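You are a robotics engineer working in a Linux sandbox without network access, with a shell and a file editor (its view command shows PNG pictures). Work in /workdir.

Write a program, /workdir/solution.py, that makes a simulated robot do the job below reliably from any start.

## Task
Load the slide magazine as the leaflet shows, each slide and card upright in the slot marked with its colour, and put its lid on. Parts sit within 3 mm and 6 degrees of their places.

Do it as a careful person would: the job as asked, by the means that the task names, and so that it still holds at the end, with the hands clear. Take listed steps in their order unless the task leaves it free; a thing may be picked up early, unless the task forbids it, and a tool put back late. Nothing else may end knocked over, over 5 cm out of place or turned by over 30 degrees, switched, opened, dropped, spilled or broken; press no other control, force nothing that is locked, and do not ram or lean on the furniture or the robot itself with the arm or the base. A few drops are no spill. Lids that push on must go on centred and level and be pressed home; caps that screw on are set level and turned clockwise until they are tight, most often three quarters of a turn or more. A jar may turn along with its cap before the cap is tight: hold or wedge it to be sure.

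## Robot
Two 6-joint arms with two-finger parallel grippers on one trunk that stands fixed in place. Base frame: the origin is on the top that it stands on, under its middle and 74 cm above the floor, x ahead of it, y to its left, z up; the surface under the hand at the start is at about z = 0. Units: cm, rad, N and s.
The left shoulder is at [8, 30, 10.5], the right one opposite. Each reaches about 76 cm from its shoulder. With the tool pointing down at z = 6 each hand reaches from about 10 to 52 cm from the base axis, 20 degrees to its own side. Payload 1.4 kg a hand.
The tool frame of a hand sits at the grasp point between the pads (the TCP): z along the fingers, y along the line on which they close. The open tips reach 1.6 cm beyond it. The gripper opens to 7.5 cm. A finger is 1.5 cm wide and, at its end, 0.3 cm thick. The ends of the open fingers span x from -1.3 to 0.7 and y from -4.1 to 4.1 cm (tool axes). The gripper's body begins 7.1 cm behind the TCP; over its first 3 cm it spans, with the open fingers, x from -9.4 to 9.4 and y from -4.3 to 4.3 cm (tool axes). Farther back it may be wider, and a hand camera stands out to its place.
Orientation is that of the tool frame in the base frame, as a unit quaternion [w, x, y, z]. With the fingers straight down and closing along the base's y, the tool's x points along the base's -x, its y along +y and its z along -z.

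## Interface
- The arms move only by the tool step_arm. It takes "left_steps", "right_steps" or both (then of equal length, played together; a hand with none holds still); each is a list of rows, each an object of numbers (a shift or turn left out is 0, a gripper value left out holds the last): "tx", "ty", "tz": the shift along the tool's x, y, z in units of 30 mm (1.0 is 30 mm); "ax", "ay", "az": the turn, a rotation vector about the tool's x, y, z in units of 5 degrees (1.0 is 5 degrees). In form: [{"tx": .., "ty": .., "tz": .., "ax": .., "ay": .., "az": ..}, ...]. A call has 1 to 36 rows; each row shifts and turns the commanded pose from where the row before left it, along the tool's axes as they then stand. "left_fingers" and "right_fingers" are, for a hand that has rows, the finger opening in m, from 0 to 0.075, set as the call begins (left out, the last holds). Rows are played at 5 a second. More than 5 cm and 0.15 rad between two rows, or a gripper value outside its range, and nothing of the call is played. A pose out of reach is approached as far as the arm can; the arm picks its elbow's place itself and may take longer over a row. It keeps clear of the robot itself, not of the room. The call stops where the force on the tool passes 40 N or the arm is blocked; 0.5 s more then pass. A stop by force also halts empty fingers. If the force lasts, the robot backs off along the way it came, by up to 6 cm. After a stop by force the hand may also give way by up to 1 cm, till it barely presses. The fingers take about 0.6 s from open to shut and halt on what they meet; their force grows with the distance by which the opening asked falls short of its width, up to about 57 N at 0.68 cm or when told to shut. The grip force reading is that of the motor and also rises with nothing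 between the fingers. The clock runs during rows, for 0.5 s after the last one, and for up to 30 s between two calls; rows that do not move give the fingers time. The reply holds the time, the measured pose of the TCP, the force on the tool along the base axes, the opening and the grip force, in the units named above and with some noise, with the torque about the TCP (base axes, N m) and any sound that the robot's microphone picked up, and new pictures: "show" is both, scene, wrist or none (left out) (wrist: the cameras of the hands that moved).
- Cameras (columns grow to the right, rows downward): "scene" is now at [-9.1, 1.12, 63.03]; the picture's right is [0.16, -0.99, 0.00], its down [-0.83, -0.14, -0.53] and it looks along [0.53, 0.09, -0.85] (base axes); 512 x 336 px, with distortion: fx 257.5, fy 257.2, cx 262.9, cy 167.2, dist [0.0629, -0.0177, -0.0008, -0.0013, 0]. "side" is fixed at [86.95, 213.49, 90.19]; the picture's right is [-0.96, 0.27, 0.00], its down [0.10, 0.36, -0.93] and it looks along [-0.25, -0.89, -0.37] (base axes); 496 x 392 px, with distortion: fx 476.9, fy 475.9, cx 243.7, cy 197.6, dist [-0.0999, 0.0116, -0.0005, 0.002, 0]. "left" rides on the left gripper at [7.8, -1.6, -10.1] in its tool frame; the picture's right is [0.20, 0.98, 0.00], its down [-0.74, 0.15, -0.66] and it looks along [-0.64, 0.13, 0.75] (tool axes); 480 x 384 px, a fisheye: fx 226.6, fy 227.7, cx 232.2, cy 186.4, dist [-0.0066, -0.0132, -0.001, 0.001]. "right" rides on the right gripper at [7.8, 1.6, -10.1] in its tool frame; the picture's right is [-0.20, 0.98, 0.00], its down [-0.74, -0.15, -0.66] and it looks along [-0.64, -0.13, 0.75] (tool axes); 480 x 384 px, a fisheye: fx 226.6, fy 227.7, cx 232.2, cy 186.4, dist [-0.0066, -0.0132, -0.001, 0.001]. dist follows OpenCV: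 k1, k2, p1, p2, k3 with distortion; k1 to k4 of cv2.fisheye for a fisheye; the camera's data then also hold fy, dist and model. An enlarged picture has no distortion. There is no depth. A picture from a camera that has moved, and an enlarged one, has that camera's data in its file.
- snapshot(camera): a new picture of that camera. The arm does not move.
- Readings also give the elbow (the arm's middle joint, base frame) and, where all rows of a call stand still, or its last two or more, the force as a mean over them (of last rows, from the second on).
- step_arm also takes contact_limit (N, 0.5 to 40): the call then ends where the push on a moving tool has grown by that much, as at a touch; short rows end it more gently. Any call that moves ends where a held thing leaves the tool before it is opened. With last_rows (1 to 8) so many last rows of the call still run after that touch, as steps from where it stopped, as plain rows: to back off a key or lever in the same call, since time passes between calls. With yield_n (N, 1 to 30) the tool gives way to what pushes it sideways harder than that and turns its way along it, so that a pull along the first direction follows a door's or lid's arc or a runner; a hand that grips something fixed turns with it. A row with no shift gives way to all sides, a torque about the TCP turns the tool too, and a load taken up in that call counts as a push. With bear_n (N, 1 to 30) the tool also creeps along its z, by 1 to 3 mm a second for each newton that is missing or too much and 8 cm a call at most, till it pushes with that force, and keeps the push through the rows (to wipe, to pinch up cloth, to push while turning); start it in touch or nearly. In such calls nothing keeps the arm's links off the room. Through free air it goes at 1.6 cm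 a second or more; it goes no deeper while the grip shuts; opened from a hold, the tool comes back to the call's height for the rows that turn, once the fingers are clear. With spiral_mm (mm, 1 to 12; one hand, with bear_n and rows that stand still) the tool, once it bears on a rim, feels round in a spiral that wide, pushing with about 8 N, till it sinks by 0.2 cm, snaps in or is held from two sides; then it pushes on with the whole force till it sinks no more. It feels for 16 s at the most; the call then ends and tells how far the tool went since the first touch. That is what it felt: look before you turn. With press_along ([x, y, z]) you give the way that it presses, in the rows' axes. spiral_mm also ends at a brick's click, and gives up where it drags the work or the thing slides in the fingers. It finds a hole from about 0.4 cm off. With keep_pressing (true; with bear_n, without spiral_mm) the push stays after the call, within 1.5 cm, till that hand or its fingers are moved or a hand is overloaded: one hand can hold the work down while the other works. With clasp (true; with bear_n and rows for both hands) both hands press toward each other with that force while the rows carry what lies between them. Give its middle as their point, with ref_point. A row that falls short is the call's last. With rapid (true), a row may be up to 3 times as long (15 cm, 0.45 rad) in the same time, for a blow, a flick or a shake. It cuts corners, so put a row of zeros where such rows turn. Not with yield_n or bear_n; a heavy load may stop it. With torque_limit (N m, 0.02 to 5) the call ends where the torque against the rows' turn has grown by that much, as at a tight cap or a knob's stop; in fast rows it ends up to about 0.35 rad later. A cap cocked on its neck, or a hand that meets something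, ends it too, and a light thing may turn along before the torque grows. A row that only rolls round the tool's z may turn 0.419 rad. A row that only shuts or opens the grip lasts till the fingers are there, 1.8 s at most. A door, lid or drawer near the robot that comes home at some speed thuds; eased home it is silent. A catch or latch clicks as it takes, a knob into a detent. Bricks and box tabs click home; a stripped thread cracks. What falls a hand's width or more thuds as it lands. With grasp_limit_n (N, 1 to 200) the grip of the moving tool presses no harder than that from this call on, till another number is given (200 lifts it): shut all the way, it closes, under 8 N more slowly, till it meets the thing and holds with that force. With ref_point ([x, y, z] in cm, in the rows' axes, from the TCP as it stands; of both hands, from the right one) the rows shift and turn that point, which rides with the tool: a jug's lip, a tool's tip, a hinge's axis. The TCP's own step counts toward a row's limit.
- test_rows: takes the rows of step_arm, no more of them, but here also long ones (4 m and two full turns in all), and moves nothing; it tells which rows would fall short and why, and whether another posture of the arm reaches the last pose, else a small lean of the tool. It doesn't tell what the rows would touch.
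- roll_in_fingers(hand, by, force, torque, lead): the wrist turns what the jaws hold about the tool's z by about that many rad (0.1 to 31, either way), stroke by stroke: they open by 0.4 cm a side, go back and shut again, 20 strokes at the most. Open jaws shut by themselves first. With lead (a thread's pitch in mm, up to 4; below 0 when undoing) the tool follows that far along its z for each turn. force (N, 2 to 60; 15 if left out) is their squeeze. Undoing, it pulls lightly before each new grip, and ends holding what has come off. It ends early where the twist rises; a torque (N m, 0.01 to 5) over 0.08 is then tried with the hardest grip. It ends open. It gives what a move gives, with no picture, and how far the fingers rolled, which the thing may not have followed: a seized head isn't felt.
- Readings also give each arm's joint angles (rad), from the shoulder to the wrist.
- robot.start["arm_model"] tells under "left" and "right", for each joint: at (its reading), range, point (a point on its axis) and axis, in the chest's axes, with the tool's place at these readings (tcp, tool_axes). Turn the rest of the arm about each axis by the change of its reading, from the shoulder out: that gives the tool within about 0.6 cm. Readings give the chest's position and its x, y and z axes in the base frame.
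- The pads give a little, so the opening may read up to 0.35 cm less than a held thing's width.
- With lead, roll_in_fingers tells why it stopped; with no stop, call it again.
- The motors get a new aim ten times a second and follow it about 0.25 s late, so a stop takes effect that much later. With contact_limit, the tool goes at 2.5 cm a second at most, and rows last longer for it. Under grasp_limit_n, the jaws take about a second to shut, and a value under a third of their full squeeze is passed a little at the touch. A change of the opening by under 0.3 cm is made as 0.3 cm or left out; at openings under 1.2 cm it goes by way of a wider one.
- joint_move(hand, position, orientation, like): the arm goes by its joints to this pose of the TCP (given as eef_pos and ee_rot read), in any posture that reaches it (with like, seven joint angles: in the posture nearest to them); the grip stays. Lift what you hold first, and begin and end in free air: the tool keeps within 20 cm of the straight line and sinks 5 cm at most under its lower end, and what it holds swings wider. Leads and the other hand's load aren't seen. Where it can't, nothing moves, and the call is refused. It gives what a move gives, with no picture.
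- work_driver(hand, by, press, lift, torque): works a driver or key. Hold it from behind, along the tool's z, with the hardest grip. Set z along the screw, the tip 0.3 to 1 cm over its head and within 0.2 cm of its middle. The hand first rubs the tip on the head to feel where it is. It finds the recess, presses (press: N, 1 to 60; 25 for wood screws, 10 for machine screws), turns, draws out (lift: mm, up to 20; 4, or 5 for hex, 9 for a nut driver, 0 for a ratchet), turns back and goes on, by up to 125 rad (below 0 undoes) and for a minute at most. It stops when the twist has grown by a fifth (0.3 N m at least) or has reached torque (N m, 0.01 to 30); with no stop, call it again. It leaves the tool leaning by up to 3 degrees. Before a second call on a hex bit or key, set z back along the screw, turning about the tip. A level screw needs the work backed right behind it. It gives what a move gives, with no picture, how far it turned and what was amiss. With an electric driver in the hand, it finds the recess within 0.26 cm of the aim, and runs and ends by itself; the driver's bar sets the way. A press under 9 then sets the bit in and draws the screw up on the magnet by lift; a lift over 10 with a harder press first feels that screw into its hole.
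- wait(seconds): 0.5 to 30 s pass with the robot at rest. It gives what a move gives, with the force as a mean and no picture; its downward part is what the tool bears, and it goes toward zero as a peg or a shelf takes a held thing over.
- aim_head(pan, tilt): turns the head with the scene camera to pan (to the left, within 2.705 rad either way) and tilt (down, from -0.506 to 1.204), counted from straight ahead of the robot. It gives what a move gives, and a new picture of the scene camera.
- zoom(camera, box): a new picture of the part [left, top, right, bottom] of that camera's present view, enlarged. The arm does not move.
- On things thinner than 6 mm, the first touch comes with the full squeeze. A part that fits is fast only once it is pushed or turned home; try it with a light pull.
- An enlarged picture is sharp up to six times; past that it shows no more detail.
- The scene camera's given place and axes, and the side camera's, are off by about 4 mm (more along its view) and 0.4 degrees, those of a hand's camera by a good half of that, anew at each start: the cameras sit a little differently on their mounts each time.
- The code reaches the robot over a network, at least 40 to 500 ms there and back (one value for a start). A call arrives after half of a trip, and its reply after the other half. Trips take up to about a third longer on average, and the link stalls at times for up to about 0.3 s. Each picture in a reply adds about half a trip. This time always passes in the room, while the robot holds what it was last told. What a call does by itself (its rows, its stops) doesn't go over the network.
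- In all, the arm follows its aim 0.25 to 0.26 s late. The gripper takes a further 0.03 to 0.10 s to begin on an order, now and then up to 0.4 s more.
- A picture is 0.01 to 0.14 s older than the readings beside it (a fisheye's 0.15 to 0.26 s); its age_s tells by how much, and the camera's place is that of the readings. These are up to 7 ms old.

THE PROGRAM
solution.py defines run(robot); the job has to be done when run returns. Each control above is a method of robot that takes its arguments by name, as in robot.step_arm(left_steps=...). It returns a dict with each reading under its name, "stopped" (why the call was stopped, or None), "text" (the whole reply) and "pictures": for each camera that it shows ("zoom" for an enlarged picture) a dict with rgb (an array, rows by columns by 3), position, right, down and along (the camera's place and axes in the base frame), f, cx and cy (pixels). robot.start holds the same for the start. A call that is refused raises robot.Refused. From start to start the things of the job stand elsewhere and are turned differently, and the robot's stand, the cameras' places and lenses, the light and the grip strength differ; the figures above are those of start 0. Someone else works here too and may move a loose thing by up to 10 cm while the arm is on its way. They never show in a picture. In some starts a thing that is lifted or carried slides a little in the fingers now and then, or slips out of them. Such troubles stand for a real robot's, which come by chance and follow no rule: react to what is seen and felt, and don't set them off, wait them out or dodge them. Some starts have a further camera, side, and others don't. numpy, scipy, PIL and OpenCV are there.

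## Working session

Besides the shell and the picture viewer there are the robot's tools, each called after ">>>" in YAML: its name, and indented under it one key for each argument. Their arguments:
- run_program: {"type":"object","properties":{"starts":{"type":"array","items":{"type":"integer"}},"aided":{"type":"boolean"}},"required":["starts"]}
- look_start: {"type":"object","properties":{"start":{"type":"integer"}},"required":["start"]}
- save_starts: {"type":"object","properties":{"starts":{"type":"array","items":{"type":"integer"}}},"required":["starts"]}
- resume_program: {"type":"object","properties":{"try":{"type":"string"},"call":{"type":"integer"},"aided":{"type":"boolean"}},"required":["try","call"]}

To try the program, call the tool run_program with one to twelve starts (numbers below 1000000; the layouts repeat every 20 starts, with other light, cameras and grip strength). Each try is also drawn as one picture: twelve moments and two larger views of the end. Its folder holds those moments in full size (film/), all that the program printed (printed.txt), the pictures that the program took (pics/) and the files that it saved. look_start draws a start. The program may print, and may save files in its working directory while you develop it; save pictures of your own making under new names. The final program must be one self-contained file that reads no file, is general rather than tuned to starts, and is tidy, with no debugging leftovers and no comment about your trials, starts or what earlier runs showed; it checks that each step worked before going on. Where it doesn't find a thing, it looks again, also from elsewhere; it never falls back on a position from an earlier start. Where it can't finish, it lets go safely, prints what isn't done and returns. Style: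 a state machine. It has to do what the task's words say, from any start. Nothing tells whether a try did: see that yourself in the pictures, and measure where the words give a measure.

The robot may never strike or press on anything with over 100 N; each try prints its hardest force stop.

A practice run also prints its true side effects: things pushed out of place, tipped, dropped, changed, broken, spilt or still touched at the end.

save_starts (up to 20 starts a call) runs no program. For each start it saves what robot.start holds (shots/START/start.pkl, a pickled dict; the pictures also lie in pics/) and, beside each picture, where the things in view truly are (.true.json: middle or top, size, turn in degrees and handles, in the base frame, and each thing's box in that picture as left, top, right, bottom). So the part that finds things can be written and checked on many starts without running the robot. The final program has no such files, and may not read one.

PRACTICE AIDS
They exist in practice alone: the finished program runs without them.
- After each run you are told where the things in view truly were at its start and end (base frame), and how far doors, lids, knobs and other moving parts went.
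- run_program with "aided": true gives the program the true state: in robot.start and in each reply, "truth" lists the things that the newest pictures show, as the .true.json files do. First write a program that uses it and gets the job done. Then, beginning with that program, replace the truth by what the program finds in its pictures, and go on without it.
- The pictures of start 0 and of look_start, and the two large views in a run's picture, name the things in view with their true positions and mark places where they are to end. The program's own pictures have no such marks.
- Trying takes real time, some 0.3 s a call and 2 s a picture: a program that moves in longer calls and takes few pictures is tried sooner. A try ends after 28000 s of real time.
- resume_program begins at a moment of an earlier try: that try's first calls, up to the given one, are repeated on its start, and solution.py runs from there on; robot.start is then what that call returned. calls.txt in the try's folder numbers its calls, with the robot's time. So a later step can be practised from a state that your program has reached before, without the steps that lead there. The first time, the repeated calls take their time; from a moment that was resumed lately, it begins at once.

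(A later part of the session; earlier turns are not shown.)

```bash
cd /workdir/dev; wc -l p[0-9]*.py; cat p9_job.py
```

```text
    12 p0_head.py
   194 p1_geom.py
   104 p2_kin.py
   274 p3_fit.py
   175 p4_kit.py
   169 p4b_fallen.py
    80 p5_belief.py
   292 p6_arm.py
   251 p7_cell.py
   323 p8_plan.py
   357 p9_job.py
  2231 total

# ---------------------------------------------------------------- the job

ASKEW = spread_of([0.15, 0.2, 0.6], [0, 5, 0])
LEANING = carried(spread_of([0.1, 0.15, 0.02], [5, 0.2, 2]), shift(0, 0, SLIDE[2]))
MOST_TROUBLES = 20


class Job(Cell):
    """Each state does one step, checks it, and returns the next state."""

    def __init__(self, robot):
        super().__init__(robot)
        self.magazine, self.lid, self.racks, self.parts, self.plan = None, None, [], [], None
        self.troubles, self.vain_searches, self.helping = 0, 0, None

    def run(self):
        state = self.start
        while state:
            try:
                state = state()
            except (Trouble, self.robot.Refused) as trouble:
                print("Trouble:", trouble)
                self.troubles += 1
                for arm in self.arms:
                    arm.in_step &= isinstance(trouble, Trouble)
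                state = self.recover if self.troubles < MOST_TROUBLES + 3 else self.report

    # ---- looks

    def see_magazine(self, arm):
        self.belief.loosen(self.magazine, JOSTLED)
        picture = arm.picture(apply(self.magazine.T, grid([-5.2, 5.2], [-7, 7], [DECK])))
        if not self.see(arm, picture, self.magazine, 0.42, STANDING):
            raise Trouble("the magazine isn't where it was")

    def see_held(self):
        plan, arm, part = self.plan, self.plan.arm, self.plan.part
        if not plan.holds():
            raise Trouble(f"the {part.title} has left the fingers")
        picture = arm.picture(part.surroundings(0.9))
        return self.see(arm, picture, part, 0.45, plan.grip.spread([0.35, 0, 0.35], [0, 5, 0]))

    def see_part(self, margin):
        """Looks at the part to be taken, and at what it stands in; tells how far from its known place it was."""
        arm, part = self.plan.arm, self.plan.part
        base, before = part.holder or part, inv(arm.T) @ part.T
        self.belief.loosen(base, base.own(JOSTLED))
        picture = arm.picture(part.surroundings(margin))
        there = self.see(arm, picture, base, 0.35, base.own(STANDING))
        if part.holder:
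            there = self.see(arm, picture, part, 0.45 if there else 0.6)
        if not there:
            raise Trouble(f"the {part.title} isn't where it was")
        return apart(before, inv(arm.T) @ part.T)[0]

    def find(self, kind, name, shape, **options):
        self.things.append(kind(self.belief, name, shape, self.seek(name, shape, self.things, **options), STANDING))
        return self.things[-1]

    # ---- states

    def start(self):
        for arm in self.arms:
            arm.find_fingers()
        return self.survey

    def survey(self):
        """Finds the things on the table."""
        self.things, full = [], loaded(rack_shape(), [("slide", seat) for seat in SEATS])
        self.park(*self.arms)
        self.head.aim(0, 1.0)
        self.overview = self.head.wide
        self.leaflet = self.find(Thing, "leaflet", leaflet_shape(), margin=0)
        self.magazine = self.find(Thing, "magazine", magazine_shape())
        self.racks = [self.find(Thing, "rack", full) for _ in range(2)]
        self.lid = self.find(Lid, "lid", lid_shape(), yaw=25)
        self.things.remove(self.leaflet)
        return self.identify

    def identify(self):
        """Tells the slides apart by their colours, from one place after another while two might be mixed up."""
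        misfits = {(rack, k): [] for rack in self.racks for k in range(len(SEATS))}
        for viewer in self.lookouts():
            for rack in [rack for rack in self.racks if viewer.faces(rack.T)]:
                picture = viewer.picture(apply(rack.T, 1.15 * rack.shape.corners()))
                if self.see(viewer, picture, rack, 0.4):
                    hiding = self.hiding(viewer, [])
                    for k, seat in enumerate(SEATS):
                        misfits[rack, k] += colour_misfits(picture, inv(viewer.eye) @ rack.T @ seat, hiding)
            order, lead = sort_by_colour(misfits.values())
            if lead > 0.15:
                break
        if lead < 0.03:
            raise Trouble("the slides can't be told apart")
        places = [(SEATS[k], IN_GROOVE, rack) for rack, k in misfits]
        slides = [Slide(self.belief, k, *places[i]) for k, i in enumerate(order)]
        self.things, self.parts = self.things + slides, slides + [self.lid]
        for rack in self.racks:
            rack.shape = rack_shape()
        return self.choose

    def choose(self):
        """Plans for the next part in the leaflet's order."""
        part = next((part for part in self.parts if part.status != "done"), None)
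        held = any(arm.held for arm in self.arms)
        if not held and (not part or self.troubles >= MOST_TROUBLES):
            return self.finish
        if part.status == "placed":
            return self.inspect
        self.plan = best_plan(self, part, self.plan if held else None, self.troubles < MOST_TROUBLES)
        self.park(self.other(self.plan.arm))
        if not self.plan.arm.tuned and (self.plan.then or self.plan).base:
            return self.tune
        return self.offer if self.plan.in_air else self.carry if held else self.approach

    def tune(self):
        """Learns the errors of an arm's readings from views of the magazine."""
        plan = self.plan.then or self.plan
        arm, (more, opening) = plan.arm, (3, None) if plan.arm.held else (0, plan.grip.opening)
        for height, aside in ((7.5, -3), (6, 2)):
            q, room = arm.solve(arm.raised(plan.placing(more, aside), 4, height))
            if room > 0:
                self.travel(arm, q, opening)
                self.see_magazine(arm)
        self.plan.arm.tuned = True
        return self.choose

    def approach(self):
        plan, arm = self.plan, self.plan.arm
        self.travel(arm, arm.solve(plan.taking(3.3))[0], plan.grip.opening)
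        if plan.part.fallen:
            arm.distrust()
        if self.see_part(4.0) > 1.5:
            return self.choose
        arm.go(plan.taking(1.6), plan.taking())
        if self.see_part(1.8) > 1.0:
            raise Trouble(f"the {plan.part.title} has moved")
        return self.grasp

    def grasp(self):
        plan, arm, part = self.plan, self.plan.arm, self.plan.part
        arm.settle(plan.taking(), (0, 0, TIP), 0.15, 3)
        if plan.grip.lying:
            arm.dip((0, 0, TIP), 0.4 + arm.T[2, 3] - plan.taking()[2, 3])
        origin = part.local, IN_GROOVE if part.holder else part.own(STANDING), part.holder
        plan.close()
        part.origin = origin
        arm.go(shift(0, 0, 2) @ arm.T, arm.raised(arm.T, 2.5, part.rise(part.T)), speed=1.5)
        self.see_held()
        return self.choose if plan.seat is None else self.carry

    def offer(self):
        """Holds the part out to the other hand, which looks at it from a few sides."""
        plan, part, taking, taker = self.plan, self.plan.part, self.plan.then, self.plan.then.arm
        self.troubles += 1
        self.travel(plan.arm, plan.arm.solve(plan.placing())[0])
        self.see_held()
        sights = 0
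        for aside in (6, -6, 0):
            view = taking.taking() @ shift(y=aside) @ DRAWN_BACK
            if not aside or self.free(taker, view):
                self.travel(taker, taker.solve(view)[0], taking.grip.opening)
                taker.distrust()
                sights += self.see(taker, taker.picture(part.surroundings(2 + taker.doubt)), part, 0.5)
        if not sights:
            raise Trouble(f"the {taker.hand} hand doesn't see the {part.title}")
        return self.take_over

    def take_over(self):
        giving, plan = self.plan, self.plan.then
        arm, part, self.helping = plan.arm, plan.part, plan
        for back in (3, 0):
            arm.go(plan.taking() @ shift(z=-back))
            if not self.see(arm, arm.picture(part.surroundings(1.8)), part, 0.4):
                raise Trouble(f"the {arm.hand} hand doesn't see the {part.title}")
        arm.settle(plan.taking(), (0, 0, TIP), 0.15, 3)
        plan.close()
        self.plan, self.helping, giving.arm.held = plan, giving, None
        self.withdraw()
        self.see_held()
        return self.choose

    def withdraw(self):
        """Opens the hand that has been helping at a part, and draws it back."""
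        arm, opening, self.helping = self.helping.arm, self.helping.grip.opening, None
        arm.let_go(opening)
        arm.go(arm.T @ DRAWN_BACK)

    def carry(self):
        plan, arm, part = self.plan, self.plan.arm, self.plan.part
        over = plan.placing(0, part.descent[0][1] if plan.base else 0)
        self.travel(arm, arm.solve(arm.raised(over, part.clear, part.rise(over @ part.local)))[0])
        self.see_held()
        if not plan.base:
            return self.set_down
        before = inv(arm.T) @ self.magazine.T
        self.see_magazine(arm)
        return self.choose if apart(before, inv(arm.T) @ self.magazine.T)[0] > 1.5 else self.align

    def align(self):
        plan, arm, part = self.plan, self.plan.arm, self.plan.part
        arm.go(*[plan.placing(*place) for place in part.descent], plan.hover())
        if plan.offset()[2] > part.mouth + 2:
            raise Trouble(f"the {part.title} has landed on the slides")
        self.see_held()
        self.see_magazine(arm)
        arm.settle(plan.hover(), plan.foot(), 0.1)
        return self.insert

    def insert(self):
        """Lowers the part into the mouth of its seat; where it catches, lifts it for a fresh look."""
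        plan, arm, part = self.plan, self.plan.arm, self.plan.part
        plan.lower(part.free)
        self.see_held()
        self.see_magazine(arm)
        _, aside, height = plan.offset()
        if height < part.free + 0.45 and abs(aside) < 0.35:
            return self.press if part is self.lid else self.release
        plan.tries += 1
        if plan.tries == 4:
            raise Trouble(f"the {part.title} doesn't go in")
        arm.go(shift(0, 0, part.clear - height) @ arm.T)
        return self.align

    def press(self):
        for force in (4, 10, 18, 25, 10, 0):
            self.plan.arm.push(force)
        return self.release

    def release(self):
        plan, arm = self.plan, self.plan.arm
        plan.leave()
        arm.let_go(plan.grip.width + 0.6)
        arm.go(shift(0, 0, 2.8) @ arm.T, speed=1.5)
        return self.inspect

    def inspect(self):
        """Checks, from where the camera sees it aslant, that the part stands in its seat."""
        plan, arm, part = self.plan, self.plan.arm, self.plan.part
        above = plan.placing(2.8 + part.free)
        side = np.sign((inv(part.T) @ above @ arm.lens)[1, 3]) * part.T[:3, 1]
        views = [shift(*aside * side) @ above for aside in (3, -6, 6, 0)]
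        for view in [view for view in views if self.free(arm, view)] or [arm.T]:
            self.travel(arm, arm.solve(view)[0], plan.grip.width + 0.6)
            self.see_magazine(arm)
            if self.see(arm, arm.picture(part.surroundings(0.9)), part, 0.5, ASKEW):
                along, aside, height = (inv(plan.seat) @ part.local)[:3, 3]
                if max(abs(along), abs(aside), height) < 0.35:
                    part.status = "done"
                    return self.choose
                if max(abs(along), abs(aside)) < 0.5 and plan.taps < 2:
                    return self.tap
                part.status = "waiting"
                raise Trouble(f"the {part.title} stands beside its seat")
        part.status, part.lost = "waiting", part.T[:3, 3]
        raise Trouble(f"the {part.title} isn't in its seat")

    def tap(self):
        """Pushes a part that stands too high down with the shut fingertips."""
        plan, arm, part = self.plan, self.plan.arm, self.plan.part
        plan.taps += 1
        top = apply(part.T, part.shape.corners()[:, 2].max() * UP)
        R = plan.placing()[:3, :3]
        over = pose(R, top + 1.2 * UP - TIP * R[:, 2])
        arm.go(shift(0, 0, 1) @ over, over, opening=0)
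        arm.dip((0, 0, TIP), 1.2 + (inv(plan.seat) @ part.local)[2, 3])
        arm.push(part.seating_force)
        arm.go(shift(0, 0, 2.5) @ arm.T)
        plan.leave()
        return self.inspect

    def set_down(self):
        """Puts the part on the table."""
        plan, arm, part = self.plan, self.plan.arm, self.plan.part
        arm.go(plan.placing(3), plan.placing(1.2))
        plan.lower(-0.4)
        self.see_held()
        on_edge = plan.grip.width < 1
        part.put(levelled(part.T @ inv(plan.grip.stance)) @ plan.grip.stance, part.own(JOSTLED) + LEANING * on_edge)
        arm.let_go(plan.grip.width + 0.6)
        if plan.then and on_edge:
            self.plan = plan.then
            return self.tilt
        arm.go(shift(0, 0, 3) @ arm.T)
        return self.choose

    def tilt(self):
        """Tilts the hand to its next grip, while the slide stands between the fingers."""
        arm, part = self.plan.arm, self.plan.part
        arm.go(self.plan.taking())
        self.see(arm, arm.picture(part.surroundings(1.8)), part, 0.5)
        return self.grasp

    def recover(self):
        """Lifts the hand off the work and clears the view."""
        if not self.plan:
            return self.survey if self.troubles < 3 else self.report
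        plan, arm, part = self.plan, self.plan.arm, self.plan.part
        if self.helping:
            self.helping.arm.sync()
            self.withdraw()
        arm.sync()
        if arm.held and not plan.holds():
            arm.held = None
            if plan.base and np.linalg.norm(plan.offset()[:2]) < 2:
                plan.leave()
            else:
                part.lost = part.T[:3, 3]
                part.put(*part.origin)
        if part.status == "waiting" and not arm.held:
            part.failed.append(plan)
            self.belief.loosen(part, 4 * IN_GROOVE)
            if part.lost is None and (not part.holder or len(part.failed) > 1):
                part.lost = part.T[:3, 3]
        if not arm.held and arm.opening < plan.grip.width + 0.4:
            arm.let_go(plan.grip.width + 0.6)
        rise = part.rise(part.T) if arm.held else CRUISE + TIP - arm.T[2, 3]
        if rise > 0:
            arm.go(arm.raised(arm.T, 1, rise + 0.6))
        self.park(*self.arms)
        return self.search

    def search(self):
        """Checks the things that stand on the table, and finds those again that have been moved."""
        part = self.plan.part
        standing = [thing for thing in self.things if not thing.holder and thing is not part]
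        for thing in standing:
            shape = self.outline(thing)[0]
            if not self.see(self.head, self.head.picture(apply(thing.T, 1.2 * shape.corners())), thing, 0.4, STANDING):
                others = [other for other in standing if other is not thing]
                thing.put(self.seek(thing.name, shape, others, yaw=15), STANDING)
        return self.choose if part.lost is None else self.retrieve

    def retrieve(self):
        """Finds a part that has fallen, or that isn't where it was."""
        part = self.plan.part
        T = self.seek_lost(part)
        if T is None:
            print(f"The {part.title} isn't in sight.")
            self.vain_searches += 1
        else:
            self.lay(part, T)
        part.lost, part.fallen = None, True
        return self.choose if self.vain_searches < 2 else self.finish

    def finish(self):
        self.park(*self.arms)
        return self.report

    def report(self):
        missing = [part.title for part in self.parts if part.status != "done"] if self.parts else ["all the parts"]
        print("Not in place: " + ", ".join(missing) if missing else "The magazine is loaded and its lid is on.")


def run(robot):
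    Job(robot).run()
```

```bash
cd /workdir/dev; cat p7_cell.py
```

```text
# ---------------------------------------------------------------- the work place

STANDING = spread_of([1.2, 1.2, 0.01], [0.03, 0.03, 6])
JOSTLED = spread_of([0.08, 0.08, 0], [0, 0, 0.4])
IN_GROOVE = carried(spread_of([0.16, 0.03, 0.02], [0.7, 0.3, 0.4]), shift(0, 0, 2))
CRUISE, BACK_WALL, REACH = 7.8, 33, 70
PARKED, LOOKOUT = np.array([[0.0, -0.45, 1.35, 0.9, np.pi / 2, 0.0], [0.0, -0.2, 1.6, 1.42, np.pi / 2, 0.0]])
DOWNWARD = [R for R in Rotation.random(3000, 0).as_matrix() if R[2, 2] < -0.62]
POST = [Box.spanning((-5.2, -5.2, 0), (5.2, 5.2, 5.5)), Box(pose(turn([0, -0.2, 0]), (-6, 0, 32)), (2.6, 2.6, 33))]


def berth(radius, other):
    """The room that is kept between two balls of different arms; it is least between their fingertips."""
    return 0.35 * (radius + other)


class Cell:
    """The robot and the things round it: looking at them, and moving between them."""

    def __init__(self, robot):
        self.robot, self.belief, self.things, self.leaflet = robot, Belief(), [], None
        self.head, self.overview, self.random = Head(robot, self.belief), None, np.random.default_rng(0)
        self.arms = [Arm(robot, hand, self.belief) for hand in ("left", "right")]

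    def other(self, arm):
        return self.arms[1 - self.arms.index(arm)]

    def hiding(self, viewer, shown):
        """The boxes, in the camera's frame, that may hide the things to be shown."""
        boxes = [box for thing in self.things if thing not in shown for box in thing.boxes()]
        if viewer is self.head:
            balls = [ball for arm in self.arms for ball in zip(*arm.balls(arm.q))]
            boxes += [Box(shift(*centre), [0.8 * radius] * 3) for centre, radius in balls if radius > 2]
        else:
            boxes += [box for arm in self.arms if arm is viewer or arm.held in shown for box in arm.boxes()]
        back = inv(viewer.eye)
        return [box.at(back).grown(-0.02) for box in boxes]

    def outline(self, thing):
        """The shape to look for, and the things in it; a rack counts with its slides."""
        slides = [other for other in self.things if other.holder is thing and thing.name == "rack"]
        return loaded(thing.shape, [(s.name, s.local) for s in slides]) if slides else thing.shape, [thing] + slides

    def see(self, viewer, picture, thing, least, doubt=None):
        """Learns from a picture where a thing is, which may have moved within doubt; tells whether it was there."""
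        sight = viewer.keys + thing.keys, lambda: inv(viewer.eye) @ thing.T
        (T, _, spread), (shape, shown) = self.belief.expect(*sight), self.outline(thing)
        fitter = Fitter(picture, shape, T, self.hiding(viewer, shown))
        match = fitter.find(spread)
        away = untwist(inv(T) @ match.T)
        unlikely = away @ np.linalg.solve(spread, away) > 30
        if doubt is not None:
            moved = fitter.find(spread + doubt)
            away = untwist(inv(T) @ moved.T)
            lead = -0.05 if unlikely else max(0.07, 0.015 * away @ np.linalg.solve(spread + doubt, away))
            if moved.score > max(least, match.score - 0.03) and moved.merit > match.merit + lead:
                if apart(T, moved.T)[0] > 4 * max(1, viewer.doubt):
                    return False
                self.belief.loosen(thing, 2 * doubt)
                match = moved
        if match.score > least:
            self.belief.learn(*sight, match)
        return match.score > least

    def on_table(self, points):
        """Whether the first view of the table showed its top at these points."""
        uv = self.overview.project(points * [1, 1, 0])
        shades = self.overview.sample(uv) / self.overview.cast() / TOP
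        return self.overview.inside(uv).all() and (np.ptp(shades, axis=1) < 0.22 * shades.mean(1)).all()

    def obstacles(self, arm, things):
        boxes = POST + [Box(shift(*other.chain.foot), (4.2, 4.2, 7)) for other in self.arms]
        boxes += [box for thing in things if thing.holder is not arm for box in thing.boxes()]
        if self.leaflet:
            wall = Box.spanning((-90, BACK_WALL, 0), (90, 60, 120)).at(self.leaflet.T)
            boxes += [box.grown(0.8) for box in self.leaflet.boxes()] + [wall]
        return boxes

    def clearance(self, arm, q, things=(), floor=0.0, opening=None, alone=False):
        """The least gap (cm) round the arm at these joint angles; the upper arm's foot is left out."""
        centres, radii = arm.balls(q, opening)
        own, own_radii = centres[..., :5, :], radii[:5]
        centres, radii = centres[..., 2:, :], radii[2:]
        gaps = centres[..., 2] - floor
        low, high = centres.reshape(-1, 3).min(0) - 9, centres.reshape(-1, 3).max(0) + 9
        for box in self.obstacles(arm, things):
            corners = box.corners()
            if (corners.max(0) > low).all() and (corners.min(0) < high).all():
                gaps = np.minimum(gaps, box.distance(centres))
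        other = self.other(arm)
        for centre, radius in zip(*other.balls(PARKED if alone else other.q)):
            if (centre > low - radius).all() and (centre < high + radius).all():
                gaps = np.minimum(gaps, np.linalg.norm(centres - centre, axis=-1) - radius - berth(radius, radii))
        inner = np.linalg.norm(centres[..., 11:, None, :] - own[..., None, :, :], axis=-1) - own_radii - 2.2
        gaps[..., 11:] = np.minimum(gaps[..., 11:], inner.min(-1))
        return (gaps - radii).min(-1)

    def free(self, arm, T):
        q, room = arm.solve(T)
        return room > 0.05 and self.clearance(arm, q, self.things) > 0.3

    def route(self, arm, goal, opening):
        """A short joint path to the goal that keeps, where it can, above all that stands on the table."""
        start, random = arm.q, np.random.default_rng(0)

        def gaps(path):
            return np.array([25 * arm.room(path), self.clearance(arm, path, self.things, opening=opening),
                             self.clearance(arm, path, floor=CRUISE, opening=opening)])

        def judge(vias):
            way = np.array([start, *vias, goal])
            path = np.vstack([np.linspace(a, b, 2 + int(np.abs(b - a).max() / 0.05))[:-1] for a, b in zip(way, way[1:])]
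                             + [goal])
            away = np.abs(path[:, None] - [start, goal]).max(-1)
            wanted = np.minimum(1.2, (ends[:, None] - 0.3 + np.multiply.outer([5, 6, 3], away)).min(-1))
            lack = np.maximum(wanted - gaps(path), 0).max(1)
            return lack @ [5, 5, 1] + 2 * np.linalg.norm(np.diff(way, axis=0), axis=1).sum(), lack, vias, path

        ends = gaps(np.array([start, goal]))
        cost, lack, vias, path = judge(np.linspace(start, goal, 5)[[1, 3]])
        for attempt in range(400):
            if not lack.any():
                break
            upward = np.array([0, -0.5, 0, -0.2, 0, 0]) * (attempt % 2)
            aside = random.normal(size=6) * [0.2, 0.4, 0.5, 0.6, 0.4, 0.2] + upward
            trial = judge(vias + np.outer(random.choice([0, 1, 1], 2), aside) * random.uniform(0.2, 1) ** 2)
            if trial[0] < cost:
                cost, lack, vias, path = trial
        if lack[:2].max() > 0.6 or ends[:2, 1].min() < -0.5:
            raise Trouble(f"the {arm.hand} arm finds no free way")
        return path

    def travel(self, arm, goal, opening=None):
        if not arm.in_step:
            arm.sync()
        arm.follow(self.route(arm, goal, opening), opening=opening)

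    def park(self, *arms):
        for arm in arms:
            if np.abs(PARKED - arm.q).max() > 0.2:
                self.travel(arm, PARKED)

    def lookouts(self):
        """Brings one camera after another to a view of the table."""
        for pan in (0, 0.7, -0.7):
            self.head.aim(pan, 1.0)
            yield self.head
        for arm in self.arms:
            for swing in (-0.9, 0, 0.9):
                if self.clearance(arm, LOOKOUT + swing * SWING, self.things) > 3:
                    self.travel(arm, LOOKOUT + swing * SWING)
                    yield arm
            self.park(arm)

    def vacant(self, viewer, points, things):
        """Whether these points lie outside the things and aren't hidden by an arm."""
        return np.all([seen(apply(inv(viewer.eye), points), self.hiding(viewer, self.things))]
                      + [thing.boxes()[0].distance(points) > 2 for thing in things], axis=0)

    def seek(self, name, shape, avoid, margin=3.3, yaw=6):
        """Looks for a thing from one place after another, and gives its pose."""
        for viewer in self.lookouts():
            picture, eye, leads = viewer.picture(), viewer.eye, []
            spread = spread_of([1.5, 1.5, viewer.doubt], [viewer.doubt, viewer.doubt, yaw])
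            for T in sweep(picture, eye, shape, lambda points: self.vacant(viewer, points, avoid), 6, margin):
                match = Fitter(picture, shape, inv(eye) @ T).find(spread, keep=1, tries=1000)
                leads.append((match.merit, levelled(eye @ match.T)))
            for _, T in sorted(leads, key=lambda lead: -lead[0])[:3]:
                if not viewer.faces(T):
                    continue
                close = viewer.picture(apply(T, shape.corners() * 1.15))
                ways = [Fitter(close, shape, inv(viewer.eye) @ T @ F).find(spread) for F in (np.eye(4), HALF_TURN)]
                best = max(ways, key=lambda m: m.merit)
                if best.score > 0.45 and best.colour > 0.4:
                    T = levelled(viewer.eye @ best.T)
                    self.park(*self.arms)
                    return T
        raise Trouble(f"the {name} isn't in sight")

    def viewpoints(self, arm, place):
        """Joint angles at which the hand points at a place from above, and the directions from there to its camera."""
        poses = np.array([pose(R, place - back * R[:, 2]) for R in DOWNWARD for back in (14, 20)])
        (q, room), ways = arm.solve(poses), (poses @ arm.lens)[:, :3, 3] - place
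        ways /= np.linalg.norm(ways, axis=1, keepdims=True)
        good = (room > 0.12) & (ways[:, 2] > 0.6) & (self.clearance(arm, q, self.things, 6, 7.5, alone=True) > 2)
        good &= apply(inv(self.leaflet.T), arm.balls(q)[0])[..., 1].max(1) < BACK_WALL - 13
        return q[good], ways[good]

    def round_about(self, place):
        """Brings the head's camera, then that of the nearer hand, to views of a place from different sides."""
        self.park(*self.arms)
        yield self.head
        views = {arm: self.viewpoints(arm, place) for arm in self.arms}
        arm = max(views, key=lambda arm: len(views[arm][0]) * (1 + 2 * arm.tuned))
        (q, ways), used = views[arm], [self.head.eye[:3, 3] - place]
        for _ in range(min(4, len(q))):
            alike = (ways @ np.transpose(used) / np.linalg.norm(used, axis=1)).max(1)
            best = np.argmin(alike + 0.03 * np.abs(q - arm.q).max(1))
            used.append(ways[best])
            self.travel(arm, q[best], 7.5)
            arm.distrust()
            yield arm

    def berths(self, part):
        """The poses in which a part may stand in other things, each with that thing."""
        return [(holder.T @ T, holder) for holder in self.things for T in part.berths.get(holder.name, ())]

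    def in_reach(self, place):
        near = min(np.hypot(*(place - arm.chain.foot)[:2]) for arm in self.arms)
        return near < REACH and apply(inv(self.leaflet.T), place)[1] < BACK_WALL - 8

    def scan(self, part, place, radius):
        """How surely a lost part rests within a radius of a place, and its pose there."""
        place, others, views = np.r_[place[:2], 2], [thing for thing in self.things if thing is not part], []
        for viewer in self.round_about(place):
            picture = viewer.picture(place + radius * grid([-0.8, 0.8], [-0.8, 0.8], [0]))
            for thing in others:
                if not thing.holder and thing.boxes()[0].distance(place) < radius:
                    self.see(viewer, picture, thing, 0.35)
            views.append(View(picture, viewer.eye, self.hiding(viewer, [part])))
        ground = Ground(place, self.obstacles(self.head, others), part.shape)
        berths = np.array([T for T, _ in self.berths(part) if np.linalg.norm(T[:3, 3] - place) < radius + 2])
        finds = [Scanner(part.shape, face, views, ground).find(stance, berths, radius) for stance, face in part.stances]
        return max(((sureness * self.in_reach(T[:3, 3]), T) for sureness, T in finds), key=lambda find: find[0])

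    def seek_lost(self, part):
        """Looks for a part where it was lost and then farther off; gives its pose if it was found."""
        finds, radius = [], 8 + part.shape.corners().max()
        ring = part.lost + about(2, np.arange(6) * np.pi / 3)[:, 0] * 1.5 * radius
        for place in [part.lost, *filter(self.in_reach, ring)]:
            sureness, T = self.scan(part, place, radius)
            if sureness > 0.06 and (sureness < 0.25 or np.hypot(*(T[:2, 3] - place[:2])) > 0.7 * radius):
                finds.append(self.scan(part, T[:3, 3], 0.65 * radius))
            finds.append((sureness, T))
            sureness, T = max(finds, key=lambda find: find[0])
            if sureness > 0.14:
                break
        return T if sureness > 0.07 else None

    def lay(self, part, T):
        """Takes a part to rest at about the pose T: in a berth or flat on the table, if it nearly does."""
        stances = [stance @ way for stance, face in part.stances for way in face.turns]
        rests = self.berths(part) + [(levelled(T @ inv(stance)) @ stance, None) for stance in stances]
        rest, holder = min(rests, key=lambda rest: np.hypot(*apart(rest[0], T) * np.array([1, 4])))
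        if (np.array(apart(rest, T)) > (0.7, 0.14)).any():
            part.put(T, spread_of(0.3, 3))
        elif holder:
            part.put(inv(holder.T) @ rest, 4 * IN_GROOVE, holder)
        else:
            part.put(rest, carried(spread_of([0.3, 0.3, 0.05], [1, 1, 3]), pose(rest[:3, :3])))
```

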